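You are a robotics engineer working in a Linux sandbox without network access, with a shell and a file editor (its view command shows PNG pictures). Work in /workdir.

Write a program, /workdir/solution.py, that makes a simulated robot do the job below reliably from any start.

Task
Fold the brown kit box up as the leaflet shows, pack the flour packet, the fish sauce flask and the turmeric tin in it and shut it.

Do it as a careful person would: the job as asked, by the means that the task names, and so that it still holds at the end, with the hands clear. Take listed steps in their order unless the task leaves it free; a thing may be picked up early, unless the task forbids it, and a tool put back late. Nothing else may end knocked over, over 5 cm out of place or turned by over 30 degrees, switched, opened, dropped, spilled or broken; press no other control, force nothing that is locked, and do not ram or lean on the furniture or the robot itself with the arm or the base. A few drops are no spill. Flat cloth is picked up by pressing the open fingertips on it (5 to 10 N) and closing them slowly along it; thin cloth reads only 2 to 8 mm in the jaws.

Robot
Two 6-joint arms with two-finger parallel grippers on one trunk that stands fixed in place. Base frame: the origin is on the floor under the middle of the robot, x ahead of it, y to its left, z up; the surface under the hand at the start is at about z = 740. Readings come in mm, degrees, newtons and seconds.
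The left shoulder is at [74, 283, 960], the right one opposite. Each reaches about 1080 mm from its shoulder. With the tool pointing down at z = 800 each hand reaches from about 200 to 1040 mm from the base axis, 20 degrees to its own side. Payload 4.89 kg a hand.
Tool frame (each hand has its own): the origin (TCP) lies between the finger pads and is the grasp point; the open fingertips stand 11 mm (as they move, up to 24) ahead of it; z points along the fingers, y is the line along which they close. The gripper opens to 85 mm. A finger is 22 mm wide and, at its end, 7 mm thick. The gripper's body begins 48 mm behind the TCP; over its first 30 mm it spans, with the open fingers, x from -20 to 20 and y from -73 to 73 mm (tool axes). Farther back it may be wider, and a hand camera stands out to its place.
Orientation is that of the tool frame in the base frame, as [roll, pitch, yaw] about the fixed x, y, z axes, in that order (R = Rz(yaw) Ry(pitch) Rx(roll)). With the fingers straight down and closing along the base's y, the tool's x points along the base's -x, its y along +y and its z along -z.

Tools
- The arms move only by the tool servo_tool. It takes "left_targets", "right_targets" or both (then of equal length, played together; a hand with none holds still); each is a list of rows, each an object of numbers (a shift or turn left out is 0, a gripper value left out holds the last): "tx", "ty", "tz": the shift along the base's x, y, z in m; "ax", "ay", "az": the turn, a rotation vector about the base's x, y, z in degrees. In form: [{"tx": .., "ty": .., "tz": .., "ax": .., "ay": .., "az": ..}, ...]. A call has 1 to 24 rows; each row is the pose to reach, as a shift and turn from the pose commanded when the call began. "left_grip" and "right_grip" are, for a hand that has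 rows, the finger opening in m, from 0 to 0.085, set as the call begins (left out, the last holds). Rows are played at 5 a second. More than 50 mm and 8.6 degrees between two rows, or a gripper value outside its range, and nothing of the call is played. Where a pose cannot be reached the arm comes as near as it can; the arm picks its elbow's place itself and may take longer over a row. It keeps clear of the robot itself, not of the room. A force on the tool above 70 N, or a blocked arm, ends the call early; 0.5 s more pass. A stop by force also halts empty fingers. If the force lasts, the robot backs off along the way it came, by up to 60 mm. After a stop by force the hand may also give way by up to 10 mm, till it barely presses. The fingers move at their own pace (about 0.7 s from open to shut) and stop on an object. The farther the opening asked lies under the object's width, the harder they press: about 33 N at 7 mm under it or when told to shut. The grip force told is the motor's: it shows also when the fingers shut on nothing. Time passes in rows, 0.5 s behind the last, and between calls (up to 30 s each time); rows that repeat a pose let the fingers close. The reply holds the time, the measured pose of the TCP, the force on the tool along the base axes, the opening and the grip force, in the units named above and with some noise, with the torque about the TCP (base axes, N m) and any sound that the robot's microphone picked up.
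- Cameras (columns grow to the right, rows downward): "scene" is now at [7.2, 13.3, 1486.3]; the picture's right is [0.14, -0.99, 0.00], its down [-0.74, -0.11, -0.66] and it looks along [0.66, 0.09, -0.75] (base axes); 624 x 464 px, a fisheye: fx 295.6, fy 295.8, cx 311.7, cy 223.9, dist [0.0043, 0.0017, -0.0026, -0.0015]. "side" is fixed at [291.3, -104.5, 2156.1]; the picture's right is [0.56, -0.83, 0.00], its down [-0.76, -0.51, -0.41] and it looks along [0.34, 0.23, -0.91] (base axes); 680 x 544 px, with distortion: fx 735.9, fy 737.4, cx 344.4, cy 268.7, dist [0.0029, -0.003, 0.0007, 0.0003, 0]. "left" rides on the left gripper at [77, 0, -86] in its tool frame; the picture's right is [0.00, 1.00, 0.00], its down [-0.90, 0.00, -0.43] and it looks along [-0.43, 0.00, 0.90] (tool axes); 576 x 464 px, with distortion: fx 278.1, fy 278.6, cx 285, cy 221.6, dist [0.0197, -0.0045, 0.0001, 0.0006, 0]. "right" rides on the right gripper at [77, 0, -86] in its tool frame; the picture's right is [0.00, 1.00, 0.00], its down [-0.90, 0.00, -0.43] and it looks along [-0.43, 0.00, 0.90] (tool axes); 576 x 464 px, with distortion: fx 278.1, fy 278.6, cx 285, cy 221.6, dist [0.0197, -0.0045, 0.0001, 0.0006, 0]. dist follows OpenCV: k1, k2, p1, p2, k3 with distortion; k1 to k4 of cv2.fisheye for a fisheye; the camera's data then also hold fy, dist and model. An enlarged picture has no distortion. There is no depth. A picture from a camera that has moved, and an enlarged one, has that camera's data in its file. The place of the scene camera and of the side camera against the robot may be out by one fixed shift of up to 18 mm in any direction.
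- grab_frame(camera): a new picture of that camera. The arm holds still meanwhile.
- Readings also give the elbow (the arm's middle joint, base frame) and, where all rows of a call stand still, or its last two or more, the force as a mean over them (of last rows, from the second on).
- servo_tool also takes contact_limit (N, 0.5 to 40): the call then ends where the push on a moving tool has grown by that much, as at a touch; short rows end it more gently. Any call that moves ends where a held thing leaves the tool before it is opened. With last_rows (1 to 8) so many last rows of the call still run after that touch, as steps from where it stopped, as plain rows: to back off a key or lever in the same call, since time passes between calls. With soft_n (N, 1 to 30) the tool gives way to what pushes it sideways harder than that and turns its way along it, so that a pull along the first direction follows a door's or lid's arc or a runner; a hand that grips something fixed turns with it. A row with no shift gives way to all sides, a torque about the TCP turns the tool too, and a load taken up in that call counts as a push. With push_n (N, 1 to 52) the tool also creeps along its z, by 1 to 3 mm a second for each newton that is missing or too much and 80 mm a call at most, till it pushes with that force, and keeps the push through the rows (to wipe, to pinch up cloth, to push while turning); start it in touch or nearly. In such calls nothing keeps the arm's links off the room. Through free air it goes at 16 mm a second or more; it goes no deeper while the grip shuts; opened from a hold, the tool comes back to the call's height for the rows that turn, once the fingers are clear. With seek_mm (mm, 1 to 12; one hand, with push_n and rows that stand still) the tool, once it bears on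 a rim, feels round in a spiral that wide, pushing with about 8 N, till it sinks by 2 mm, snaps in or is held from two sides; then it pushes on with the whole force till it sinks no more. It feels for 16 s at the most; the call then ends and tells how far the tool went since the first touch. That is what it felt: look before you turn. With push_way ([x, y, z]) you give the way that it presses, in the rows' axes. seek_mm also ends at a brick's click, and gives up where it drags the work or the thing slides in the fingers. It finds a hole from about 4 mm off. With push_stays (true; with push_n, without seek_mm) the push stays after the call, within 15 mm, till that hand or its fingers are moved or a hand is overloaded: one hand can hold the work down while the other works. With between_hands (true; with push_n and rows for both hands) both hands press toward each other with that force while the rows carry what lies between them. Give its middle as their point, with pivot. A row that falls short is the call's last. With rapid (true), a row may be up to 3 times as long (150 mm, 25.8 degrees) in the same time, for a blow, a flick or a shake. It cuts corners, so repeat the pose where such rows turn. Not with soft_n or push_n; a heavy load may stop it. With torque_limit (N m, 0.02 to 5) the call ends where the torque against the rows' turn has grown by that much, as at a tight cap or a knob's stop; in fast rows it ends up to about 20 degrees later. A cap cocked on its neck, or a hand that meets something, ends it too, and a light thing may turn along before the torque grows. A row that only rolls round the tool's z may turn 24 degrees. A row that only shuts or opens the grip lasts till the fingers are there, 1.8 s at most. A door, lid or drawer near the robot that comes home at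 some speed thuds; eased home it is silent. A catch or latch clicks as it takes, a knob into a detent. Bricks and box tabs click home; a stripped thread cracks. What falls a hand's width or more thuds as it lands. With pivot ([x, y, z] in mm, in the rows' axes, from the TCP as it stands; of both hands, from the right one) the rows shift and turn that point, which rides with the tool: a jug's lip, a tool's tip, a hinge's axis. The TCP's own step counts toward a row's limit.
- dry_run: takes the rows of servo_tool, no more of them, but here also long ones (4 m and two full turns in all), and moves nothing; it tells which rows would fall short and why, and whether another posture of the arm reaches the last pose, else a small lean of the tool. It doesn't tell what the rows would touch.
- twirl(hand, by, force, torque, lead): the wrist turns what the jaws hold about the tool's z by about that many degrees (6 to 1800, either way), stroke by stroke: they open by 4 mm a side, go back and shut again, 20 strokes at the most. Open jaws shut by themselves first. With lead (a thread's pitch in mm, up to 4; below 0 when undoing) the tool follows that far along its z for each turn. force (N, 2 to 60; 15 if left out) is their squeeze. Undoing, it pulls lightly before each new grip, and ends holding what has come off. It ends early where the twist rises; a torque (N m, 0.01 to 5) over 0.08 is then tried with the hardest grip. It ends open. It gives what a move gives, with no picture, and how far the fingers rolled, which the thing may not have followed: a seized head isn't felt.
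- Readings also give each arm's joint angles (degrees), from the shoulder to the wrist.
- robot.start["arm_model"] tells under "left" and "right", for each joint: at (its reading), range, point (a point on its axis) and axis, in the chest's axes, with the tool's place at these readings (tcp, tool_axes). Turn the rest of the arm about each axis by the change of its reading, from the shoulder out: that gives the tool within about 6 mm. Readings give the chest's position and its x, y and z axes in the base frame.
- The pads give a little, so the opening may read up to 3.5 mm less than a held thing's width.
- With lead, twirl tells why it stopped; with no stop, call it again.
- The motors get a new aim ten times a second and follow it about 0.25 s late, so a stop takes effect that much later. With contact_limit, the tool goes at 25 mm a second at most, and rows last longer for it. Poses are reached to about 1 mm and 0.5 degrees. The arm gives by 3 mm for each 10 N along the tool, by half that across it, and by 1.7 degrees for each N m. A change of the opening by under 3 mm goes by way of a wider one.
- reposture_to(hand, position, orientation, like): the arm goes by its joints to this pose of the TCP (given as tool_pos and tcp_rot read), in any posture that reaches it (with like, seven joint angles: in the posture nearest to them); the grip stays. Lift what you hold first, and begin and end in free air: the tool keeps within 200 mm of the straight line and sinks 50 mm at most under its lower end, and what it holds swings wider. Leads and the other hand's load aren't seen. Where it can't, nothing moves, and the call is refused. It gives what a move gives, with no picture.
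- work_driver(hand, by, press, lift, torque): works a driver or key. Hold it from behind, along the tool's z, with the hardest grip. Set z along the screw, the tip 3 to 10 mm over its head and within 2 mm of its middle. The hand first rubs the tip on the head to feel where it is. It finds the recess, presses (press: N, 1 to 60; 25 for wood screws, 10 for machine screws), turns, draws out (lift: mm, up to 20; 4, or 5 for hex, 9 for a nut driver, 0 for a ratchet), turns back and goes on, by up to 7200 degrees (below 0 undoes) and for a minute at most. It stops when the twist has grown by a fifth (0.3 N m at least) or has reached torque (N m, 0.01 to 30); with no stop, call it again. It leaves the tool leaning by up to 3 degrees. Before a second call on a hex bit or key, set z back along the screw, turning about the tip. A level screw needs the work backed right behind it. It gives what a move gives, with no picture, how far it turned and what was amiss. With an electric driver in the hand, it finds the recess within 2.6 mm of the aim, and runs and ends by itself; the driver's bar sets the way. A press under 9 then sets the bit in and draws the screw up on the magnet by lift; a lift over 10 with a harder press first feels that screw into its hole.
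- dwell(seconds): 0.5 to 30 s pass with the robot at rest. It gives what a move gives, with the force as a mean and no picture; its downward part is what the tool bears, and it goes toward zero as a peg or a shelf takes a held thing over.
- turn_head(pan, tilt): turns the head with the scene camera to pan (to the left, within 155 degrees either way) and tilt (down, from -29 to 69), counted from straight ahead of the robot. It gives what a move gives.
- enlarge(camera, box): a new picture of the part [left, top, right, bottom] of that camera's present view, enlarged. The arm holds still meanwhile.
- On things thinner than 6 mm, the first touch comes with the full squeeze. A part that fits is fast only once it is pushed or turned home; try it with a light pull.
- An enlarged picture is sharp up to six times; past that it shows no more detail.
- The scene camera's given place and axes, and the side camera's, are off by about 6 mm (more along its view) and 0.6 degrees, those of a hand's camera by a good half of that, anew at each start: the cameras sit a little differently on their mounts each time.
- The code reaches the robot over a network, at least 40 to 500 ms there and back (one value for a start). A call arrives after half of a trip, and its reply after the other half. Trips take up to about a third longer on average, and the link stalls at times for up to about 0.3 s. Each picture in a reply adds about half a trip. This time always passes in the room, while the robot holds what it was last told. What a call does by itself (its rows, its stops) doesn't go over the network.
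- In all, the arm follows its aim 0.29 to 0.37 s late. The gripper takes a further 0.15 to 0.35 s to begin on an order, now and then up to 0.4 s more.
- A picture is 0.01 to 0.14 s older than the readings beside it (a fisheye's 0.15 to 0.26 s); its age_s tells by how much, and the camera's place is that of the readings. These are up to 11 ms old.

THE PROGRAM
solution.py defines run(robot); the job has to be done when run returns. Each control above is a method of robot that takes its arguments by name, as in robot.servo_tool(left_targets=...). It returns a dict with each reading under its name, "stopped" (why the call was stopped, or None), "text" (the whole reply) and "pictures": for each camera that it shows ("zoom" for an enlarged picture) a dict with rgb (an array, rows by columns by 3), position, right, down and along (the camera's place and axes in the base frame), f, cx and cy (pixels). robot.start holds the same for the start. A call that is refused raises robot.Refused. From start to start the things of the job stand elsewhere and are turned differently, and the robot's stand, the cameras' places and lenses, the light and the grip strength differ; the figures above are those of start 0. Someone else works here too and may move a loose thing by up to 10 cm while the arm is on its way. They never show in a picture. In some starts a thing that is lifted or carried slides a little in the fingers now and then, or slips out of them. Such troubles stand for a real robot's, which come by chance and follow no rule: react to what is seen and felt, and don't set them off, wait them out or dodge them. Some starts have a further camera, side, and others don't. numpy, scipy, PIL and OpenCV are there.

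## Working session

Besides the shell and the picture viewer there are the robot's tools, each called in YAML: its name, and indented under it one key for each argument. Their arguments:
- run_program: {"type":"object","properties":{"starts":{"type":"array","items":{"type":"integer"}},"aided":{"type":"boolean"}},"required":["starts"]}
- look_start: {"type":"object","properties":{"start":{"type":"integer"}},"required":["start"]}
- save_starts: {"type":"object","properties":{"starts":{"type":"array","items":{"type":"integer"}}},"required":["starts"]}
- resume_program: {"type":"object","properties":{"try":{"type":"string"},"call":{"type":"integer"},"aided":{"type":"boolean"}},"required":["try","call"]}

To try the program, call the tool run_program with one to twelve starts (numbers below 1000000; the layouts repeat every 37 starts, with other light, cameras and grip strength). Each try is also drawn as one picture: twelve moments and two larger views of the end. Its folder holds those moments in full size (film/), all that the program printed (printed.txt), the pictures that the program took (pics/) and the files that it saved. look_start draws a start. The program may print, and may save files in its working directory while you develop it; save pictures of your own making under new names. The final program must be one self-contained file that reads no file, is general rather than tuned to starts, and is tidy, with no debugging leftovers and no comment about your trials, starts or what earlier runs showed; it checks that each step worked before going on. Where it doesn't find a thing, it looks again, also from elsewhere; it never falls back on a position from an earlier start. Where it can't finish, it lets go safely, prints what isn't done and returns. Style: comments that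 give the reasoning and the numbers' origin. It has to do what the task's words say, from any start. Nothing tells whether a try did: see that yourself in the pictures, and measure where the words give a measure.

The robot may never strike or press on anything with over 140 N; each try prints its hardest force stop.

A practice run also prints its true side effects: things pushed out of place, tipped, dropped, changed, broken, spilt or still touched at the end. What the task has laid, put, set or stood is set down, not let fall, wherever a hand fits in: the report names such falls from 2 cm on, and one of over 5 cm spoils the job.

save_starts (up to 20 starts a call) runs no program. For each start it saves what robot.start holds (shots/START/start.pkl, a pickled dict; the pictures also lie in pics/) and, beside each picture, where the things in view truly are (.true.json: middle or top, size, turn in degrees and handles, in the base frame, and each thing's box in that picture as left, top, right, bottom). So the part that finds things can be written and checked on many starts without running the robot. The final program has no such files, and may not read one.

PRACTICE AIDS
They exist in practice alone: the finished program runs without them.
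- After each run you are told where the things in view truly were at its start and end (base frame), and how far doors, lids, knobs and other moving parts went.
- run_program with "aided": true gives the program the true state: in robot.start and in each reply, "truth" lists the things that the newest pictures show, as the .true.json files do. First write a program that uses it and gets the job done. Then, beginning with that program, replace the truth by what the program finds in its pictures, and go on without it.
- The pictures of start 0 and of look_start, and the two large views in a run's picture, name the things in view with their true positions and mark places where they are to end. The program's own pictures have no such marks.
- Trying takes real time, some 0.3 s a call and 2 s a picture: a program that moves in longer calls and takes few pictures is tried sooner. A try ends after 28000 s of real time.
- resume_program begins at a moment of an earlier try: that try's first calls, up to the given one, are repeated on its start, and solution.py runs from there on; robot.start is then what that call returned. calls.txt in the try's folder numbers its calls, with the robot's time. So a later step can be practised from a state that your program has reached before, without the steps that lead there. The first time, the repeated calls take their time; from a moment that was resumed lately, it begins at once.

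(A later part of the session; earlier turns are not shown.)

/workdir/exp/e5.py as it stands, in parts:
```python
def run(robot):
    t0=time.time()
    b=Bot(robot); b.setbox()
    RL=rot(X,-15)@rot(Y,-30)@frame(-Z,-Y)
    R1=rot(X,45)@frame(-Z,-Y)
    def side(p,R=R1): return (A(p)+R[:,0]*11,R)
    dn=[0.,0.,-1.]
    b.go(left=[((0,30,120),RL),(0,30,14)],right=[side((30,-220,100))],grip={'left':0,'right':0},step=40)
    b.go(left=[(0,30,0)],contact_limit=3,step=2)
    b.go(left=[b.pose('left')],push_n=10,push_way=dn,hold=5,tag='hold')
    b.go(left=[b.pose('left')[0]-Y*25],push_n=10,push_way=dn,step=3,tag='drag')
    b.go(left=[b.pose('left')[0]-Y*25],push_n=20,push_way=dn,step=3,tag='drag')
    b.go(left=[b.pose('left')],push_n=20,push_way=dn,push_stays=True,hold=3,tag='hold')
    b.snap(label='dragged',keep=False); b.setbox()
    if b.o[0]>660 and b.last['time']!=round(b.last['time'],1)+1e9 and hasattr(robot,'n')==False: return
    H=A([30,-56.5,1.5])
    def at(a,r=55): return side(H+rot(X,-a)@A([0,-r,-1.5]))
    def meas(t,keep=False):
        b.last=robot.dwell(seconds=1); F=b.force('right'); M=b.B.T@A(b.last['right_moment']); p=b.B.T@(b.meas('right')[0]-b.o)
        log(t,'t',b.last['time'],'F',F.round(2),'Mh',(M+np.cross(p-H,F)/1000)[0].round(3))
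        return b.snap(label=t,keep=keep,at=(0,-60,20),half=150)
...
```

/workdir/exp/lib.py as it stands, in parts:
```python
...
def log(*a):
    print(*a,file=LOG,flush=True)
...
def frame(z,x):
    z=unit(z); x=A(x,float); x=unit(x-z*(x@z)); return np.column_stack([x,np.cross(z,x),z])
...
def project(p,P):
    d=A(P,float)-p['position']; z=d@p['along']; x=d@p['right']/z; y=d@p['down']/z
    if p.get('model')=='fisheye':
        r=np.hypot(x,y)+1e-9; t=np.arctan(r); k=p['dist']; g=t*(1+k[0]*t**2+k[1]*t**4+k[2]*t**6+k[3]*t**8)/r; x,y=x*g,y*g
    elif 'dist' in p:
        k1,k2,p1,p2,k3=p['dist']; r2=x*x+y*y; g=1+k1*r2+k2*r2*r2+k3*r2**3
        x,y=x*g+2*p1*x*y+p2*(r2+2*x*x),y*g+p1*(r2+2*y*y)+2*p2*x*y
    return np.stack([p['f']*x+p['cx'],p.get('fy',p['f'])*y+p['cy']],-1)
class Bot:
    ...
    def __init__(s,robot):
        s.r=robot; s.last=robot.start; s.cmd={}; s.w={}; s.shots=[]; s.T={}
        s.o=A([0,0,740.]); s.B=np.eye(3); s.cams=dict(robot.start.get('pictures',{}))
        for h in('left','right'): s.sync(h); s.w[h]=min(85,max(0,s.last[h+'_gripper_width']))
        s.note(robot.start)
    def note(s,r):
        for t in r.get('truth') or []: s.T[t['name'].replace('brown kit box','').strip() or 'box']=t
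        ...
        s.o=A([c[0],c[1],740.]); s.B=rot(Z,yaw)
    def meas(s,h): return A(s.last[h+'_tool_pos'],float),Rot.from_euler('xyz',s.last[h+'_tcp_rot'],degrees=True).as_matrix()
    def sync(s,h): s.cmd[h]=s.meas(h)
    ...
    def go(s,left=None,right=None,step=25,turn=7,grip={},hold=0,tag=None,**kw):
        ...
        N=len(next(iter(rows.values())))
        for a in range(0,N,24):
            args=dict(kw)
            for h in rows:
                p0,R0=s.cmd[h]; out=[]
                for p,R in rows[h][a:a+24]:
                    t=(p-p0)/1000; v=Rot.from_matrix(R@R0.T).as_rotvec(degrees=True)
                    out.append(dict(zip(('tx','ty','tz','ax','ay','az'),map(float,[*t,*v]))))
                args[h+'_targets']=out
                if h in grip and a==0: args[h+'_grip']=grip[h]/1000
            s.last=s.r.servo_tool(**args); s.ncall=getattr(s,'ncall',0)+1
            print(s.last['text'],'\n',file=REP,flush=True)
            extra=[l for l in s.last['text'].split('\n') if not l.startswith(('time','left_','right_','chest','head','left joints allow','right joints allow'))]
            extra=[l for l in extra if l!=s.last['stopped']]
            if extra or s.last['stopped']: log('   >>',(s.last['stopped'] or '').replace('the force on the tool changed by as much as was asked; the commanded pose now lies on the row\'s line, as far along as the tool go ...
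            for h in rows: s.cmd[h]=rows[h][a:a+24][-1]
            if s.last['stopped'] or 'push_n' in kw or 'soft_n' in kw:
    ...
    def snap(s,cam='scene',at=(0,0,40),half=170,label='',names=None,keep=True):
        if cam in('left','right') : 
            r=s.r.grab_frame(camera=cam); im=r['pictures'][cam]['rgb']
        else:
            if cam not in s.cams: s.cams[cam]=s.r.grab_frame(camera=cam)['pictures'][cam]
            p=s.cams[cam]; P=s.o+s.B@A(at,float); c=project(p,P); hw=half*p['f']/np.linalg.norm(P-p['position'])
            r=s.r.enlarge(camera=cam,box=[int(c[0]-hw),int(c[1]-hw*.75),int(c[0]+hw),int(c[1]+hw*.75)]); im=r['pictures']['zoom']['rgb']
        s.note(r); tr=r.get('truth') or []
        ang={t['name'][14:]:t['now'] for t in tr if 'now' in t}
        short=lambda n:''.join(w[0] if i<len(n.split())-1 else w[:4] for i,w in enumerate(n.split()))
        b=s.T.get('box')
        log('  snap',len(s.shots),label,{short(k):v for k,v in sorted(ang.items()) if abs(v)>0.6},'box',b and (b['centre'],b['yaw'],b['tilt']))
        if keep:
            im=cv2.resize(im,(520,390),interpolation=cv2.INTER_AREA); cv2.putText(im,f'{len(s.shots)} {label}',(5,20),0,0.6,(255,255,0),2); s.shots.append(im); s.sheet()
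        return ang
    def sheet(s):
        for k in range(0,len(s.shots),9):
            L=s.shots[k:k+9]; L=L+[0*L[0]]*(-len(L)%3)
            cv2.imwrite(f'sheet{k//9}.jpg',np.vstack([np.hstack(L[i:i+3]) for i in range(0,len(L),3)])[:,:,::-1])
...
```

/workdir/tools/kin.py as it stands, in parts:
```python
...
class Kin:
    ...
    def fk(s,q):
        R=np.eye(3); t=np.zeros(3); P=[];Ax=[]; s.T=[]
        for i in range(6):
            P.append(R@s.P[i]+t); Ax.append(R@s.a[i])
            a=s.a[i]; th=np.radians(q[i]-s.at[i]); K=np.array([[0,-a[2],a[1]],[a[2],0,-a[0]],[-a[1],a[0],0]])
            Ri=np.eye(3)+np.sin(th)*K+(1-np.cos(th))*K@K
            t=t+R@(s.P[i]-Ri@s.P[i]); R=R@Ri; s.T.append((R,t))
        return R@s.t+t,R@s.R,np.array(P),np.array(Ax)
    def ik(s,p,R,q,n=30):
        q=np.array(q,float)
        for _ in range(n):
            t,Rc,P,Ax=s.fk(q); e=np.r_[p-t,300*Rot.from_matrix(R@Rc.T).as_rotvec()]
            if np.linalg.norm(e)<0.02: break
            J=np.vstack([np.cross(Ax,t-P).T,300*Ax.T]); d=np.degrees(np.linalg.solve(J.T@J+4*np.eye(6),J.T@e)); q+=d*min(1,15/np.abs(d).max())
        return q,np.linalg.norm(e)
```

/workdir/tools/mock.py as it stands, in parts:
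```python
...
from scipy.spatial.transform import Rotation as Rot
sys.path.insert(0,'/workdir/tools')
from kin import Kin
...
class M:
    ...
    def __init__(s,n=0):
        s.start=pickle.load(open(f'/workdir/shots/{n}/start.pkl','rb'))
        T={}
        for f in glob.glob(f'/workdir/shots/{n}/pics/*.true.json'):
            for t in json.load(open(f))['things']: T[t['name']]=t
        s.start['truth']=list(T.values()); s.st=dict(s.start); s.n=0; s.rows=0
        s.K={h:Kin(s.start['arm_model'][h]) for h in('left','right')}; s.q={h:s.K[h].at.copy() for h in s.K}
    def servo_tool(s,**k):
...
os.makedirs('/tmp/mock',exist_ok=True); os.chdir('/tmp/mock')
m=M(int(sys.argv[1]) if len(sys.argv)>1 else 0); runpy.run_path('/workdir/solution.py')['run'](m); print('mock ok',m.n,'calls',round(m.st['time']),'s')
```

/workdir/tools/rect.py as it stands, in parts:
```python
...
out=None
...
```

run_program:
  starts: [0]
  aided: true

```text
start 0: the program ran to its end; ended at 101 s after 55 calls; force stops 0; side effects: kit is still touched; picture: runs/012_start0/film.png
truly, at the start (base frame, mm): brown kit box middle [691.0, 68.0, 741.0], turned -90.0 degrees; flour packet middle [664.0, 453.0, 748.0], turned -146.0 degrees; brown kit box inside top [695.0, 68.0, 743.0], turned -90.0 degrees; fish sauce flask middle [724.0, -288.0, 748.0], turned -164.0 degrees; turmeric tin middle [838.0, -215.0, 748.0], turned -55.0 degrees; brown kit box left inner wall middle [692.0, 277.0, 741.0], turned to 0.0 degrees (shut 90.0, open 0.0); brown kit box right front ear middle [599.0, -47.0, 741.0], turned to -0.0 degrees (shut 90.0, open 0.0); brown kit box left wall top middle [692.0, 238.0, 741.0], turned to 0.0 degrees (shut 90.0, open 0.0); brown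 kit box right inner wall middle [690.0, -141.0, 741.0], turned to 0.0 degrees (shut 90.0, open 0.0); brown kit box left front ear middle [600.0, 184.0, 741.0], turned to -0.0 degrees (shut 90.0, open 0.0); brown kit box right wall top middle [691.0, -102.0, 741.0], turned to 0.0 degrees (shut 90.0, open 0.0); brown kit box left outer wall middle [691.0, 198.0, 741.0], turned to -0.0 degrees (shut 90.0, open 0.0); brown kit box right outer wall middle [691.0, -62.0, 741.0], turned to -0.0 degrees (shut 90.0, open 0.0); brown kit box front wall middle [598.0, 69.0, 741.0], turned to -0.0 degrees (shut 90.0, open 0.0); brown kit box left back ear middle [783.0, 183.0, 741.0], turned to 0.0 degrees (shut 90.0, open 0.0); brown kit box right back ear middle [782.0, -47.0, 741.0], turned to 0.0 degrees (shut 90.0, open 0.0)
truly, at the end (base frame, mm): brown kit box middle [657.0, 65.0, 741.0], turned -90.0 degrees; flour packet middle [664.0, 453.0, 748.0], turned -146.0 degrees; brown kit box inside top [661.0, 65.0, 743.0], turned -90.0 degrees; fish sauce flask middle [724.0, -288.0, 748.0], turned -164.0 degrees; turmeric tin middle [838.0, -215.0, 748.0], turned -55.0 degrees; brown kit box front wall middle [597.0, 65.0, 777.0], turned to 83.5 degrees (shut 90.0, open 0.0); brown kit box back wall middle [751.0, 65.0, 741.0], turned to 0.0 degrees (shut 90.0, open 0.0); brown kit box right front ear middle [587.0, -48.0, 775.0], turned to -23.4 degrees (shut 90.0, open 0.0); brown kit box left outer wall middle [657.0, 195.0, 742.0], turned to 0.0 degrees (shut 90.0, open 0.0); brown kit box left back ear middle [749.0, 180.0, 742.0], turned to 0.2 degrees (shut 90.0, open 0.0); brown kit box left front ear middle [587.0, 178.0, 775.0], turned to -23.4 degrees (shut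 90.0, open 0.0); brown kit box right outer wall middle [657.0, -65.0, 742.0], turned to 0.0 degrees (shut 90.0, open 0.0); brown kit box right back ear middle [749.0, -50.0, 742.0], turned to 0.0 degrees (shut 90.0, open 0.0); brown kit box left wall top middle [657.0, 235.0, 742.0], turned to -0.1 degrees (shut 90.0, open 0.0); brown kit box lid middle [842.0, 65.0, 742.0], turned to -0.0 degrees (shut 90.0, open 0.0); brown kit box right wall top middle [657.0, -105.0, 742.0], turned to -0.0 degrees (shut 90.0, open 0.0)
truly, parts that move: brown kit box left inner wall turns from 90 (shut) to 0 (open) degrees: 0 at the start, 0 to 0 on the way, 0 at the end; brown kit box right front ear turns from 90 (shut) to 0 (open) degrees: -0 at the start, -45.3 to -0 on the way, -23.4 at the end; brown kit box left wall top turns from 90 (shut) to 0 (open) degrees: 0 at the start, -0.1 to 0 on the way, -0.1 at the end; brown kit box right inner wall turns from 90 (shut) to 0 (open) degrees: 0 at the start, 0 to 0 on the way, 0 at the end; brown kit box left front ear turns from 90 (shut) to 0 (open) degrees: -0 at the start, -45.3 to -0 on the way, -23.4 at the end; brown kit box right wall top turns from 90 (shut) to 0 (open) degrees: 0 at the start, 0 to 0 on the way, -0 at the end; brown kit box left outer wall turns from 90 (shut) to 0 (open) degrees: -0 at the start, -0 to 0.3 on the way, 0 at the end; brown kit box right outer wall turns from 90 (shut) to 0 (open) degrees: -0 at the start, -0 to 0.2 on the way, 0 at the end
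```

```bash
cd /workdir; ./last
```

```text
/workdir/runs/012_start0
   >> stopped in row 7 (left hand): touch 
hold t 7.2 l tip[-0.2 30.   5.8] err[0. 0. 0.] F[-0.5 -0.9  9.9] w0.0
drag t 9.8 l tip[-0.1  6.9  6. ] err[0. 0. 0.] F[-0.7  3.6  8.7] w0.0
drag t 12.3 l tip[ -1.  -15.8   5.6] err[0. 0. 0.] F[-2.4  5.8 18.2] w0.0
hold t 13.9 l tip[ -1.  -15.8   5.5] err[0. 0. 0.] F[-3.3  5.1 20.5] w0.0
  snap 0 dragged {} box ([658.0, 66.0, 741.0], -90.0, 0)
free t 18.1 F [-0.2 -0.4 -0.6] Mh 0.044
  snap 0 free {} box ([658.0, 66.0, 741.0], -90.0, 0)
a-3 t 21.4 F [ 1.  -1.8 -2. ] Mh 0.145
  snap 0 a-3 {'fwall': 9.0} box ([658.0, 66.0, 741.0], -90.0, 0)
a5 t 24.3 F [ 1.2 -1.3 -3. ] Mh 0.216
  snap 0 a5 {'fwall': 14.5} box ([658.0, 66.0, 742.0], -90.0, 0)
a15 t 27.2 F [ 0.4 -1.  -3.4] Mh 0.27
  snap 0 a15 {'fwall': 21.5} box ([658.0, 66.0, 742.0], -90.0, 0)
a30 t 30.4 F [-0.5 -1.3 -3.2] Mh 0.231
  snap 0 a30 {'fwall': 33.8} box ([658.0, 66.0, 742.0], -90.0, 0)
rel30 t 33.9 F [-1.1 -0.8  0. ] Mh 0.01
  snap 1 rel30 {'fwall': 15.0} box ([658.0, 66.0, 741.0], -90.0, 0)
a50 t 38.5 F [ 0.7 -1.6 -3.8] Mh 0.217
  snap 1 a50 {'bwall': 2.7, 'fwall': 44.7} box ([658.0, 66.0, 744.0], -90.0, 3)
a70 t 41.8 F [-0.8 -2.6 -2.7] Mh 0.201
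  snap 1 a70 {'fwall': 69.9} box ([658.0, 65.0, 742.0], -90.0, 0)
a90 t 45.1 F [ 1.2 -3.6 -0.5] Mh 0.202
  snap 1 a90 {'fwall': 89.8} box ([658.0, 65.0, 741.0], -90.0, 0)
rel90 t 50.1 F [ 0.2  0.5 -0.2] Mh -0.016
  snap 2 rel90 {'fwall': 47.2} box ([658.0, 65.0, 741.0], -90.0, 0)
  snap 3 8s {'fwall': 47.2} box ([658.0, 65.0, 741.0], -90.0, 0)
a120 t 65.0 F [ 0.6 -1.   2.3] Mh 0.151
  snap 3 a120 {'fwall': 118.9} box ([657.0, 65.0, 741.0], -90.0, 0)
rel120 t 70.4 F [ 0.1 -0.5  0.2] Mh 0.016
  snap 3 rel120 {'fwall': 64.3} box ([657.0, 65.0, 741.0], -90.0, 0)
  snap 4 8s {'fwall': 64.3} box ([657.0, 65.0, 741.0], -90.0, 0)
a155 t 85.9 F [  4.9 -12.5  16.9] Mh 0.746
  snap 4 a155 {'fwall': 151.9, 'lfear': -45.3, 'rfear': -45.3} box ([657.0, 65.0, 741.0], -90.0, 0)
rel155 t 92.1 F [-0.1  0.   0.5] Mh -0.023
  snap 4 rel155 {'fwall': 83.5, 'lfear': -23.4, 'rfear': -23.4} box ([657.0, 65.0, 741.0], -90.0, 0)
  snap 5 8s {'fwall': 83.5, 'lfear': -23.4, 'rfear': -23.4} box ([657.0, 65.0, 741.0], -90.0, 0)
real 185.22156286239624
```

View /workdir/L/sheet0.jpg

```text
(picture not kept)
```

```bash
cd /workdir
python3 - <<'E'
import mujoco,os
print(mujoco.__version__)
E
for gl in osmesa egl; do MUJOCO_GL=$gl python3 -c "
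import mujoco
m=mujoco.MjModel.from_xml_string('<mujoco><worldbody><geom size=\".1\"/></worldbody></mujoco>');r=mujoco.Renderer(m,100,100);print('$gl ok')" 2>&1 | tail -1; done
python3 - <<'E'
import cv2,numpy as np
im=cv2.imread('pics/rect_raw.png').astype(float); m=((im[...,2]-im[...,0])>5).astype('u1')
c=max(cv2.findContours(m,cv2.RETR_EXTERNAL,cv2.CHAIN_APPROX_NONE)[0],key=len)
a=cv2.approxPolyDP(c,1.6,True)[:,0].astype(float)
P=np.c_[a[:,0]/3-270,330-a[:,1]/3]
# crease marks: side creases -95.2/94.8, front -55.6 back 59.3
P=(P-[-0.3,1.7]); t=np.radians(-0.3); P=P@np.array([[np.cos(t),np.sin(t)],[-np.sin(t),np.cos(t)]])/1.009
print([tuple(p) for p in P[P[:,0]<5].round(1).tolist()])
E
```

```text
3.10.0
AttributeError: 'NoneType' object has no attribute 'glGetError'
AttributeError: 'NoneType' object has no attribute 'eglQueryString'
[(-54.9, 307.8), (-60.2, 307.2), (-66.8, 304.3), (-72.5, 298.7), (-76.5, 291.4), (-77.2, 287.5), (-77.4, 242.9), (-82.7, 240.6), (-83.4, 235.0), (-90.7, 231.7), (-141.0, 214.5), (-146.3, 211.8), (-146.4, 180.8), (-136.6, 167.2), (-123.8, 153.2), (-113.9, 144.9), (-103.4, 138.6), (-93.5, 134.9), (-84.9, 133.5), (-83.9, 132.6), (-89.5, 131.6), (-92.9, 128.6), (-118.3, 126.8), (-142.5, 112.7), (-143.0, 69.1), (-142.7, 65.1), (-139.1, 60.5), (-139.8, 59.5), (-167.2, 59.0), (-167.9, 56.0), (-168.9, 55.0), (-241.3, 52.4), (-245.2, 51.5), (-245.6, 42.2), (-248.3, 39.6), (-248.6, 36.3), (-248.4, 22.1), (-245.4, 19.1), (-245.6, -17.2), (-248.2, -19.9), (-248.6, -31.8), (-248.3, -37.7), (-246.0, -39.7), (-245.4, -41.4), (-245.4, -49.3), (-244.1, -50.3), (-170.1, -53.0), (-167.8, -54.3), (-167.8, -56.3), (-166.5, -57.3), (-138.8, -57.8), (-138.1, -58.4), (-142.4, -62.7), (-143.1, -64.7), (-143.0, -110.6), (-142.3, -111.6), (-118.0, -125.3), (-92.5,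 -126.7), (-89.9, -129.1), (-11.9, -129.1), (-8.6, -122.6), (-5.6, -119.6), (-1.3, -118.3), (1.3, -118.3)]
```

```bash
cd /workdir; cat > tools/replica.py <<'E'
"""My own rough MuJoCo stand-in, from my measurements, to design motions offline. usage: replica.py [start] [script] ; env RES=name resumes a saved state"""
import sys,os,pickle,json,glob,runpy,numpy as np,mujoco as mj,cv2,time
from scipy.spatial.transform import Rotation as Rot
from scipy.spatial import ConvexHull
sys.path.insert(0,'/workdir/tools')
from kin import Kin
A=np.array
MU=float(os.environ.get('MU',0.4))
def mir(P,sx=1,sy=1): return [(x*sx,y*sy) for x,y in P]
def rect(x0,x1,y0,y1): return [(x0,y0),(x1,y0),(x1,y1),(x0,y1)]
EAR=[(90.5,59.7),(138.5,59.7),(142.8,64.5),(142.8,111.8),(118.2,126.1),(90.5,127.7)]
WING=[(82.5,132.7),(93.5,134.1),(103.4,137.8),(113.9,144.1),(123.8,152.4),(136.6,166.4),(146.4,180),(146.4,211),(82.5,234)]
TUCK=[(77.3,240.5),(77.3,287),(74,296),(67,303.5),(57,307)]
PAN={'':(None,None,None,[rect(-91.5,91.5,-55,55)],0)}
PAN['front wall']=('',(0,-56.5),(-1,0),[rect(-90,90,-129.8,-57)],186)
PAN['back wall']=('',(0,56.5),(1,0),[rect(-90,90,57,129.8)],186)
PAN['lid']=('back wall',(0,130),(1,0),[rect(-82.5,82.5,130.5,240)],164)
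PAN['tuck']=('lid',(0,240),(1,0),[TUCK+mir(TUCK,-1)],155)
for n,sx in(('left',-1),('right',1)):
    ax=(0,-sx)
    PAN[n+' front ear']=('front wall',(90*sx,0),ax,[mir(EAR,sx,-1)],68)
    PAN[n+' back ear']=('back wall',(90*sx,0),ax,[mir(EAR,sx)],68)
    PAN[n+' outer wall']=('',(93.5*sx,0),ax,[mir(rect(94,166.7,-58,58),sx)],116)
    PAN[n+' wall top']=(n+' outer wall',(166.7*sx,0),ax,[mir(rect(167.2,172.8,-54.3,54.3),sx)],109)
    PAN[n+' inner wall']=(n+' wall top',(173.2*sx,0),ax,[mir([(173.7,-54),(244.3,-51),(244.3,51),(173.7,54)],sx)],108)
    PAN[n+' lid wing']=('lid',(82*sx,0),ax,[mir(WING,sx)],101)
def link(w):
    s=(37-(85-w)/2)/57.5; a=np.arcsin(37/57.5)-np.arcsin(s); dz=57.5*np.sqrt(1-s*s)-44
    kn=A([30.6+31.5*np.cos(a)+4.1*np.sin(a),54.9+31.5*np.sin(a)-4.1*np.cos(a)-138.4])
    return dz,kn
def f(v): return ' '.join('%.6g'%x for x in np.ravel(v))
def build(T):
    assets=[];n=[0]
    def mesh(V,**k):
        n[0]+=1; assets.append(f'<mesh name="m{n[0]}" vertex="{f(A(V)/1000)}"/>')
        return f'<geom type="mesh" mesh="m{n[0]}" '+' '.join(f'{a}="{b}"' for a,b in k.items())+'/>'
    def pan(name):
        par,piv,ax,polys,L=PAN[name]
        if par is None:
            b=T['brown kit box']; s=f'<body name="box" pos="{b["centre"][0]/1e3} {b["centre"][1]/1e3} .7415" euler="0 0 {b["yaw"]}"><freejoint/>'
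        else: s=f'<body name="{name}"><joint name="{name}" pos="{piv[0]/1e3} {piv[1]/1e3} 0" axis="{ax[0]} {ax[1]} 0" damping="{L*1.5e-5}" armature="2e-5"/>'
        for P in polys: s+=mesh([(x,y,z) for x,y in P for z in(-1.5,1.5)],density=160,rgba='.75 .57 .33 1',friction=MU,contype=1,conaffinity=7)
        return s+''.join(pan(c) for c in PAN if PAN[c][0]==name)+'</body>'
    W=pan('')
    for nm,m,col in(('flour packet',.05,'.9 .8 .1 1'),('fish sauce flask',.04,'.5 .1 .1 1'),('turmeric tin',.03,'.9 .4 .1 1')):
        t=T[nm]; sx,sy,sz=A(t['size'])/2
        P=rect(-sx,sx,-sy,sy) if 'tin' not in nm else [(sx*np.cos(a),sx*np.sin(a)) for a in np.arange(16)*np.pi/8]
        W+=f'<body name="{nm}" pos="{t["centre"][0]/1e3} {t["centre"][1]/1e3} {.74+sz/1e3}" euler="0 0 {t["yaw"]}"><freejoint/>'+mesh([(x,y,z) for x,y in P for z in(-sz,sz)],mass=m,rgba=col,friction=.5,contype=1,conaffinity=7)+'</body>'
    eq='';act=''
    for h,ct in(('left',2),('right',4)):
        k=dict(contype=ct,conaffinity=0,friction=.4,mass=1e-4,rgba='.25 .25 .25 1')
        kk=' '.join(f'{a}="{b}"' for a,b in k.items())
        circ=lambda r,z:[(r*np.cos(a),r*np.sin(a),z) for a in np.arange(12)*np.pi/6]
        box=lambda x0,x1,y,z0,z1:[(a,b,c) for a in(x0,x1) for b in(-y,y) for c in(z0,z1)]
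        W+=f'<body name="{h}_m" mocap="true"/><body name="{h}" gravcomp="1"><freejoint name="{h}"/><inertial pos="0 0 0" mass="2" diaginertia=".02 .02 .02"/><site name="{h}"/>'
        W+=mesh(box(-15,15,18,-64,-65)+box(-22,22,40,-78,-90)+circ(38,-104)+circ(42,-142),name=h+'_base',**k)+mesh(circ(40,-142)+circ(42,-290),name=h+'_wrist',**k)
        Rc=A([[0,-.9,-.43],[1,0,0],[0,-.43,.9]])
        W+=mesh([A([77,0,-86])+Rc@A(p) for p in box(-21,21,12,-30,0)],name=h+'_cam',**k)+mesh([(77,y,-110) for y in(-7,7)]+[(85,y,-112) for y in(-7,7)]+[(35,y,z) for y in(-7,7) for z in(-128,-138)],name=h+'_bracket',**k)+mesh(box(-62,-38,21,-108,-146),name=h+'_bbox',**k)
        for s in(1,-1):
            W+=f'<geom name="{h}_spring{s}" type="box" size=".0195 .005 .029" {kk}/><geom name="{h}_coupler{s}" type="box" size=".0115 .0065 .029" {kk}/><geom name="{h}_driver{s}" type="box" size=".006 .0065 .02" {kk}/>'
            W+=f'<body name="{h}{s}" gravcomp="1"><joint name="{h}{s}" type="slide" axis="0 {s} 0" damping="60" armature=".3"/><joint name="{h}z{s}" type="slide" axis="0 0 1" stiffness="100000" damping="400" armature=".5"/>'
            W+=mesh([(x,s*y,z) for x in(-11,11) for y in(0,3) for z in(11,-26)],name=f'{h}_pad{s}',**dict(k,friction=.9,rgba='.7 .7 .7 1'))
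            W+=mesh([(x,s*y,z+11) for x in(-11,11) for y,z in((1,-1.7),(7,-1.7),(10,-15),(11,-34),(1,-34))],name=f'{h}_back{s}',**k)
            W+=mesh([(x,s*y,z+11) for x in(-13.5,13.5) for y,z in((2,-38),(11,-32),(30,-46),(31,-55),(2,-50))],name=f'{h}_foll{s}',**k)+'</body>'
            act+=f'<position name="{h}{s}" joint="{h}{s}" kp="9000" forcerange="-33 33"/>'
        W+='</body>'
        eq+=f'<weld body1="{h}_m" body2="{h}" solref="-2500 -100" solimp=".5 .5 .001" torquescale="1.6"/><joint joint1="{h}1" joint2="{h}-1"/>'
    return f'''<mujoco><option timestep=".001" integrator="implicitfast" cone="elliptic" impratio="5"><flag multiccd="enable"/></option><default><geom solref=".004 1" solimp=".95 .99 .0005"/></default><asset>{"".join(assets)}</asset>
<worldbody><geom name="table" type="box" size=".6 .9 .02" pos=".8 0 .72" friction=".35" rgba=".25 .4 .55 1" contype="1" conaffinity="7"/>{W}</worldbody><equality>{eq}</equality><actuator>{act}</actuator></mujoco>'''
class Refused(Exception): pass
class Sim:
    Refused=Refused; replica=True
    def __init__(s,n=0):
        s.start=pickle.load(open(f'/workdir/shots/{n}/start.pkl','rb')); T={}
        for g in glob.glob(f'/workdir/shots/{n}/pics/*.true.json'):
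            for t in json.load(open(g))['things']: T[t['name']]=t
        if 'BOX' in os.environ: x,y,a=eval(os.environ['BOX']); T['brown kit box'].update(centre=[x,y,741],yaw=a)
        s.T=T; s.m=m=mj.MjModel.from_xml_string(build(T)); s.d=d=mj.MjData(m)
        s.K={h:Kin(s.start['arm_model'][h]) for h in('left','right')}
        s.names=[k for k in PAN if k]; s.ja=A([m.joint(k).qposadr[0] for k in s.names]); s.jid=A([m.joint(k).id for k in s.names]); s.M0=A([PAN[k][4] for k in s.names])*.2/186
        S=s.S=dict(hi=np.zeros(len(s.names)),lo=np.zeros(len(s.names)),q={h:s.K[h].at.copy() for h in s.K},cmd={},aim={},w={},wt={},stay={},latch={},n=0)
        for h in s.K:
            S['cmd'][h]=S['aim'][h]=(A(s.start[h+'_tool_pos']),Rot.from_euler('xyz',s.start[h+'_tcp_rot'],degrees=True)); S['w'][h]=S['wt'][h]=85.
            a=m.joint(h).qposadr[0]; d.qpos[a:a+3]=S['cmd'][h][0]/1e3; d.qpos[a+3:a+7]=S['cmd'][h][1].as_quat(scalar_first=True)
            for k in(1,-1): d.joint(f'{h}{k}').qpos=.0425
        s.hand={h:[g for g in range(m.ngeom) if m.geom(g).name.startswith(h+'_')] for h in s.K}; s.gh={g:h for h in s.K for g in s.hand[h]}
        s.seen={}; s.snd=[]; s.faces={}; s.warn=set(); s.peak=0
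        s.tick(5); s.start.update(s.reply()); s.start['truth']=s.truth()
    def save(s,name,extra=None):
        st=np.zeros(mj.mj_stateSize(s.m,mj.mjtState.mjSTATE_INTEGRATION)); mj.mj_getState(s.m,s.d,st,mj.mjtState.mjSTATE_INTEGRATION); pickle.dump((st,s.S,extra),open(f'/tmp/st_{name}.pkl','wb'))
    def load(s,name):
        st,s.S,extra=pickle.load(open(f'/tmp/st_{name}.pkl','rb')); mj.mj_setState(s.m,s.d,st,mj.mjtState.mjSTATE_INTEGRATION); s.tick(1); s.start.update(s.reply()); s.start['truth']=s.truth(); return extra
    def force(s,h):
        F=np.zeros(3);M=np.zeros(3); o=np.zeros(6); d=s.d; p=d.body(h).xpos
        for i in range(d.ncon):
            c=d.contact[i]
            for g,og,sg in((c.geom2,c.geom1,1),(c.geom1,c.geom2,-1)):
                if s.gh.get(g)==h:
                    mj.mj_contactForce(s.m,d,i,o); v=sg*(c.frame.reshape(3,3).T@o[:3]); F+=v; M+=np.cross(c.pos-p,v)
                    k=(s.m.geom(g).name.rstrip('-1').replace('left_','L').replace('right_','R'),s.m.body(s.m.geom_bodyid[og]).name)
                    if o[0]>.05: s.seen[k]=max(s.seen.get(k,0),o[0])
        s.peak=max(s.peak,np.linalg.norm(F))
        return F,M
    def tick(s,n=1):
        m,d,S=s.m,s.d,s.S
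        for _ in range(n):  # 20 ms
            th=np.degrees(d.qpos[s.ja]); S['hi']=np.maximum(S['hi'],th); S['lo']=np.minimum(S['lo'],th)
            rest=.58*(np.maximum(0,S['hi']-7)+np.minimum(0,S['lo']+7)); span=np.maximum(np.maximum(S['hi']-rest,rest-S['lo']*0-rest),8); span=np.maximum(span,np.abs(th-rest))
            m.jnt_stiffness[s.jid]=s.M0*(1+.2*np.exp(-((S['hi']-18)/20)**2))/np.radians(span); m.qpos_spring[s.ja]=np.radians(rest)
            for i,h in enumerate(s.K):
                if h in S['stay']:
                    way,N=S['stay'][h]; p,R=S['aim'][h]; e=N+s.force(h)[0]@way; p=p+way*np.clip(e*1.5,-25,25)*.02; S['aim'][h]=(p,R); S['cmd'][h]=(p,R)
                S['w'][h]+=np.clip(S['wt'][h]-S['w'][h],-2.4,2.4); w=np.clip(d.joint(h+'1').qpos[0]*2e3,0,85); dz,kn=link(w)
                for k in(1,-1):
                    d.actuator(f'{h}{k}').ctrl=S['w'][h]/2e3; m.qpos_spring[m.joint(f'{h}z{k}').qposadr[0]]=dz/1e3
                    for nm,a,b in(('spring',A([13.2,-77.5]),A([w/2+7.6,dz-33.5])),('coupler',kn,A([w/2+25.6,dz-40])),('driver',A([30.6,-83.5]),kn)):
                        g=m.geom(f'{h}_{nm}{k}'); c=(a+b)/2e3; g.pos=[0,k*c[0],c[1]]; t=-np.arctan2(k*(b-a)[0],(b-a)[1]); g.quat=[np.cos(t/2),np.sin(t/2),0,0]; m.geom_sameframe[g.id]=0
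            for j in range(4):
                for i,h in enumerate(s.K):
                    p,R=S['aim'][h]; q=R.as_quat(scalar_first=True)
                    if d.time==0: d.mocap_pos[i]=p/1e3; d.mocap_quat[i]=q
                    if q@d.mocap_quat[i]<0: q=-q
                    d.mocap_pos[i]+=(p/1e3-d.mocap_pos[i])*.08; q=d.mocap_quat[i]+(q-d.mocap_quat[i])*.08; d.mocap_quat[i]=q/np.linalg.norm(q)
                for k,sx in(('left',-1),('right',1)):
                    b=d.body(k+' inner wall'); f0=d.body('box'); R0=f0.xmat.reshape(3,3); tip=b.xpos+b.xmat.reshape(3,3)@A([.2445*sx,0,0]); e=(R0.T@(tip-f0.xpos))*1e3-[87*sx,0,1.9]
                    if k not in S['latch'] and abs(e[0])<1.5 and abs(e[2])<2: S['latch'][k]=1; s.snd.append('sound: click')
                    if k in S['latch']:
                        F=-R0@(e*[1,0,1])*1.2; d.xfrc_applied[b.id]=np.r_[F,np.cross(tip-b.xipos,F)]; s.lf[k]=np.r_[-F,np.cross(tip-f0.xipos,-F)]
                    elif not hasattr(s,'lf'): s.lf={}
                d.xfrc_applied[f0.id]=sum(s.lf.values()) if s.lf else 0
                mj.mj_step(m,d,5)
    lf={}
    def truth(s):
        d=s.d; out=[]
        for nm,bn in(('brown kit box','box'),('flour packet',)*2,('fish sauce flask',)*2,('turmeric tin',)*2):
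            b=d.body(bn); R=b.xmat.reshape(3,3); out.append(dict(name=nm,centre=(b.xpos*1e3).round(1).tolist(),yaw=round(float(np.degrees(np.arctan2(R[1,0],R[0,0]))),1),tilt=round(float(np.degrees(np.arccos(min(1,R[2,2])))),1),size=s.T[nm]['size']))
        return out+[dict(name='brown kit box '+k,now=round(float(np.degrees(d.qpos[a])),1)) for k,a in zip(s.names,s.ja)]
    def reply(s,stopped=None):
        r=dict(time=round(s.d.time,1),stopped=stopped)
        for h in s.K:
            b=s.d.body(h); F,M=s.force(h); w=s.d.joint(h+'1').qpos[0]*2e3
            r.update({h+'_tool_pos':(b.xpos*1e3).tolist(),h+'_tcp_rot':Rot.from_matrix(b.xmat.reshape(3,3)).as_euler('xyz',degrees=True).tolist(),h+'_force':F.tolist(),h+'_moment':M.tolist(),h+'_gripper_width':round(w,1),h+'_grasp_force':abs(s.d.actuator(h+'1').force[0]),h+'_joint angles':np.insert(s.S['q'][h],2,0).tolist()})
        r['text']='\n'.join(['time']+s.snd+sorted(s.warn)+(['  ~ '+' '.join(f'{a}/{b.replace(" ","_")}:{v:.0f}' for (a,b),v in s.seen.items() if v>.3 and not('pad' in a and v<30))] if any(v>.3 and not('pad' in a and v<30) for (a,b),v in s.seen.items()) else [])); s.snd=[]; s.seen={}; s.warn=set()
        return r
    def arms(s):
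        segs={}
        for h in s.K:
            t,R,P,Ax=s.K[h].fk(s.S['q'][h]); z=R[:,2]
            segs[h]=[(P[2]-Ax[2]*0,P[3],42),(P[3],P[4],42),(P[4]-Ax[4]*0,P[5],42),(P[5]-z*20,t-z*100,44),(t-z*80-R[:,1]*50,t-z*80+R[:,1]*50,22),(t-z*60,t+z*10,14),(t+R@A([80,0,-98]),t+R@A([50,0,-125]),24),(t+R@A([-45,0,-127]),t+R@A([-40,0,-127]),26)]
        return segs
    def check(s):
        g=s.arms(); u=np.linspace(0,1,9)[:,None]; pts={h:(np.vstack([a+(b-a)*u for a,b,r in g[h]]),np.repeat([r for a,b,r in g[h]],9)) for h in g}
        D=np.linalg.norm(pts['left'][0][:,None]-pts['right'][0],axis=2)-pts['left'][1][:,None]-pts['right'][1]; i,j=np.unravel_index(D.argmin(),D.shape)
        if D.min()<float(os.environ.get('GAP',20)): s.warn={w for w in s.warn if not w.startswith('ARMS') or float(w.split()[1])<D.min()}; 
        if D.min()<float(os.environ.get('GAP',20)) and not any(w.startswith('ARMS') for w in s.warn): s.warn.add(f'ARMS {D.min():.0f} parts {i//9} {j//9}')
        for h in g:
            if (pts[h][0][:27,2]-pts[h][1][:27]).min()<760: s.warn.add('ARM LOW '+h)
    def servo_tool(s,**k):
        S=s.S; S['n']+=1; hs=[h for h in s.K if k.get(h+'_targets')]; c0={}; F0={}; creep={}; way={}
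        s.tick(5)
        for h in hs:
            S['stay'].pop(h,None); c0[h]=S['cmd'][h]; F0[h]=s.force(h)[0]; creep[h]=0
            if h+'_grip' in k: S['wt'][h]=k[h+'_grip']*1e3
            assert len(k[h+'_targets'])<=24
        stop=None; N=len(k[hs[0]+'_targets']); prev={h:(np.zeros(3),Rot.identity()) for h in hs}
        for i in range(N+2):
            cur={}
            for h in hs:
                r=k[h+'_targets'][min(i,N-1)]; cur[h]=t,v=A([r.get(a,0) for a in('tx','ty','tz')])*1e3,Rot.from_rotvec([r.get(a,0) for a in('ax','ay','az')],degrees=True)
                assert np.linalg.norm(t-prev[h][0])<=50.01 and np.degrees((v*prev[h][1].inv()).magnitude())<=8.61
                if 'pivot' in k: raise NotImplementedError
                q,e=s.K[h].ik(c0[h][0]+t,(v*c0[h][1]).as_matrix(),S['q'][h]); g=s.K[h].rng
                if e>1 or (q<g[:,0]+3).any() or (q>g[:,1]-3).any() or np.abs(q-S['q'][h]).max()>25: s.warn={w for w in s.warn if not w.startswith('IK '+h)}|{f'IK {h} {q.round()} {e:.0f}'}
                S['q'][h]=q
            s.check()
            n=10 if 'contact_limit' not in k else max(10,int(max(np.linalg.norm(cur[h][0]-prev[h][0]) for h in hs)/.5))
            for j in range(1,n+1):
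                for h in hs:
                    t=prev[h][0]+(cur[h][0]-prev[h][0])*j/n; R=Rot.from_rotvec((cur[h][1]*prev[h][1].inv()).as_rotvec()*j/n)*prev[h][1]*c0[h][1]
                    F=s.force(h)[0] if j%2==0 or 'push_n' in k or 'contact_limit' in k else F0[h]
                    if 'push_n' in k:
                        way[h]=A(k['push_way']) if 'push_way' in k else R.as_matrix()[:,2]; e=k['push_n']+F@way[h]
                        creep[h]=creep[h]+way[h]*(np.clip(e*1.5,-25,25) if abs(F@way[h])>.3 else 16)*.02
                    S['aim'][h]=S['cmd'][h]=(c0[h][0]+t+creep[h],R)
                    if np.linalg.norm(F)>70: stop='force stop'
                    if 'contact_limit' in k and np.linalg.norm(F-F0[h])>k['contact_limit'] and np.linalg.norm(cur[h][0])>0: stop='touch'
                if stop: break
                s.tick()
            if stop:
                for h in hs: b=s.d.body(h); S['aim'][h]=S['cmd'][h]=(b.xpos*1e3,S['cmd'][h][1])
                break
            prev=cur
        s.tick(5)
        if k.get('push_stays'):
            for h in hs: S['stay'][h]=(way[h],k['push_n'])
        return s.reply(stop)
    def dwell(s,seconds): s.tick(int(min(seconds,2)*50)); return s.reply()
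    def turn_head(s,pan,tilt): return s.reply()
    def render(s,c,W,H):
        m,d=s.m,s.d; zb=np.zeros((H,W),'f4'); im=np.full((H,W,3),(64,100,140),'u1'); B=A([c['right'],c['down'],c['along']]); L=A([.3,.5,.8])
        for g in range(1,m.ngeom):
            if g not in s.faces:
                V=m.mesh_vert[m.mesh_vertadr[m.geom_dataid[g]]:][:m.mesh_vertnum[m.geom_dataid[g]]] if m.geom_type[g]==7 else A([(a,b,e) for a in(-1,1) for b in(-1,1) for e in(-1,1)])*m.geom_size[g]
                hull=ConvexHull(V); E=np.unique(hull.equations.round(3),axis=0); s.faces[g]=(A(V,float),[(e[:3],np.where(np.abs(V@e[:3]+e[3]-(V@e[:3]+e[3]).max())<2e-4)[0]) for e in E])
            V,Fc=s.faces[g]; R=d.geom_xmat[g].reshape(3,3); Q=((V@R.T+d.geom_xpos[g])*1e3-c['position'])@B.T
            if Q[:,2].min()<5: continue
            uv=Q[:,:2]/Q[:,2:]*c['f']+[c['cx'],c['cy']]
            for nrm,ix in Fc:
                nw=R@nrm; nc=B@nw; dd=nc@Q[ix[0]]
                if dd>=0 or len(ix)<3: continue
                P=cv2.convexHull((uv[ix]*16).astype('i4')); x0,y0=np.clip(uv[ix].min(0).astype(int)-1,0,[W,H]); x1,y1=np.clip(uv[ix].max(0).astype(int)+2,0,[W,H])
                if x1<=x0 or y1<=y0: continue
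                k=np.zeros((y1-y0,x1-x0),'u1'); P=P-[x0*16,y0*16]; cv2.fillConvexPoly(k,P.astype('i4'),2,8,4); cv2.polylines(k,[P.astype('i4')],True,1,1,8,4)
                iz=(nc[0]*(np.arange(x0,x1)[None]-c['cx'])/c['f']+nc[1]*(np.arange(y0,y1)[:,None]-c['cy'])/c['f']+nc[2])/dd; iz=np.minimum(iz,1/Q[ix,2].min())
                ok=(k>0)&(iz>zb[y0:y1,x0:x1]); zb[y0:y1,x0:x1][ok]=iz[ok]; im[y0:y1,x0:x1][ok]=(m.geom_rgba[g,:3]*255*(.7+.3*nw@L))[None]*(k[ok][:,None]/2)
        return im
    def view(s,at,frm,half=170):
        al=(at-frm)/np.linalg.norm(at-frm); rt=np.cross(al,[0,0,1]); rt/=np.linalg.norm(rt)
        return s.render(dict(position=frm,right=rt,down=np.cross(al,rt),along=al,f=260*np.linalg.norm(at-frm)/half,cx=260,cy=195),520,390)
    def grab_frame(s,camera):
        c=dict(s.start['pictures'][camera])
        if camera in s.K:
            b=s.d.body(camera); R=b.xmat.reshape(3,3); c.update(position=b.xpos*1e3+R@[77,0,-86],right=R@[0,1,0],down=R@[-.9029,0,-.43],along=R@[-.43,0,.9029]); c['dist']=np.zeros(5); c['rgb']=s.render(c,576,464)
        return dict(s.reply(),pictures={camera:c},truth=s.truth())
    def enlarge(s,camera,box):
        c=dict(s.start['pictures'][camera]); z=624/(box[2]-box[0]); c.update(f=c['f']*z,cx=(c['cx']-box[0])*z,cy=(c['cy']-box[1])*z); c['rgb']=s.render(c,624,464)
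        return dict(s.reply(),pictures={'zoom':c},truth=s.truth())
if __name__=='__main__':
    os.makedirs('/tmp/rep',exist_ok=True); os.chdir('/tmp/rep'); [os.remove(x) for x in glob.glob('sheet*')]
    t=time.time(); r=Sim(int(sys.argv[1]) if len(sys.argv)>1 else 0)
    try: runpy.run_path(sys.argv[2] if len(sys.argv)>2 else '/workdir/solution.py')['run'](r)
    finally: print('replica',r.S['n'],'calls',round(r.d.time),'s; real',round(time.time()-t),'peak',round(r.peak))
E
python3 - <<'E'
s=open('exp/lib.py').read()
s=s.replace("""        if cam in('left','right') : ""","""        if hasattr(s.r,'replica') and cam not in('left','right'):
            P=s.o+s.B@A(at,float); r={'truth':s.r.truth()}; im=s.r.view(P,P+s.B@A({'scene':(0,-700,750),'side':(500,-500,500)}.get(cam,cam),float),half)
        elif cam in('left','right') : """)
s=s.replace("            if cam not in s.cams: s.cams","            if not isinstance(cam,str): cam='scene'\n            if cam not in s.cams: s.cams")
s=s.replace("""    def sheet(s):""","""    def mark(s,name):
        log('=====',name,'t',s.last['time'])
        if hasattr(s.r,'replica'): s.r.save(name,(s.cmd,s.w,s.o,s.B))
    def back(s,name):
        s.cmd,s.w,s.o,s.B=s.r.load(name); s.last=s.r.start; s.note(s.last)
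    def sheet(s):""")
open('exp/lib.py','w').write(s)
E
cat > rep <<'E'
#!/bin/sh
cat /workdir/exp/lib.py "$@" > /tmp/rep_sol.py && python3 /workdir/tools/replica.py ${START:-0} /tmp/rep_sol.py 2>&1 | tail -5; cat /tmp/rep/log.txt
E
chmod +x rep; sed -i 's/ and hasattr(robot,.n.)==False//; s/if b.o\[0\]>660.*/pass/' exp/e5.py; ./rep exp/e3.py
```

```text
replica 10 calls 20 s; real 15 peak 25
   >>  ['  ~ Lback/box:11']
hold t 6.3 l tip[-56.1  20.    4.3] err[0. 0. 0.] F[-1.2  0.  22.5] w-1.7
   >> touch ['  ~ Lback/box:12']
table pad [  60.  -134.     0.4] F [-0.   0.   0.9] L [-55.9  20.    4.2] [-0.5  0.1 23. ]
   >>  ['  ~ Lback/box:12']
hover pad [  60.  -133.     0.9] F [0. 0. 0.] L [-55.9  20.    4.2] [ 0.5  0.2 22.1]
   >> touch ['  ~ Lback/box:12']
edge pad [  60.  -129.5    0.9] F [ 0.2 -1.8 -0.1] L [-55.8  20.    4.2] [-0.4  0.3 23.8]
   >>  ['  ~ Lback/box:12']
push pad [  60.1 -126.9    0.9] F [ 1.1 -5.1  0.7] L [-55.9  20.2   4.2] [-0.3  1.8 22.6]
   >>  ['  ~ Lback/box:13']
up pad [  60.2 -125.3    4.8] F [ 1.7 -4.9 -0.8] L [-55.9  20.2   4.2] [-1.   1.8 23.4]
  snap 0 up {'fwall': 2.4} box ([693.8, 67.3, 741.6], -88.7, 0.1)
   >>  ['  ~ Lback/box:21']
up pad [  60.  -110.9   12.9] F [0. 0. 0.] L [-55.8  20.    4.2] [ 0.1  0.3 22.8]
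  snap 0 up {} box ([694.8, 67.1, 741.6], -88.2, 0.1)
   >>  ['  ~ Lback/box:12']
up pad [ 60.  -69.5  24.9] F [0. 0. 0.] L [-55.8  20.    4.2] [ 0.   0.  23.4]
  snap 1 up {} box ([694.8, 67.1, 741.6], -88.2, 0.1)
   >>  ['  ~ Lback/box:12']
up pad [ 60.  -26.1  36.9] F [0. 0. 0.] L [-55.8  20.    4.2] [-0.3  0.  23.8]
  snap 1 up {} box ([694.8, 67.1, 741.6], -88.2, 0.1)
  snap 2  {} box ([694.8, 67.1, 741.6], -88.2, 0.1)
```

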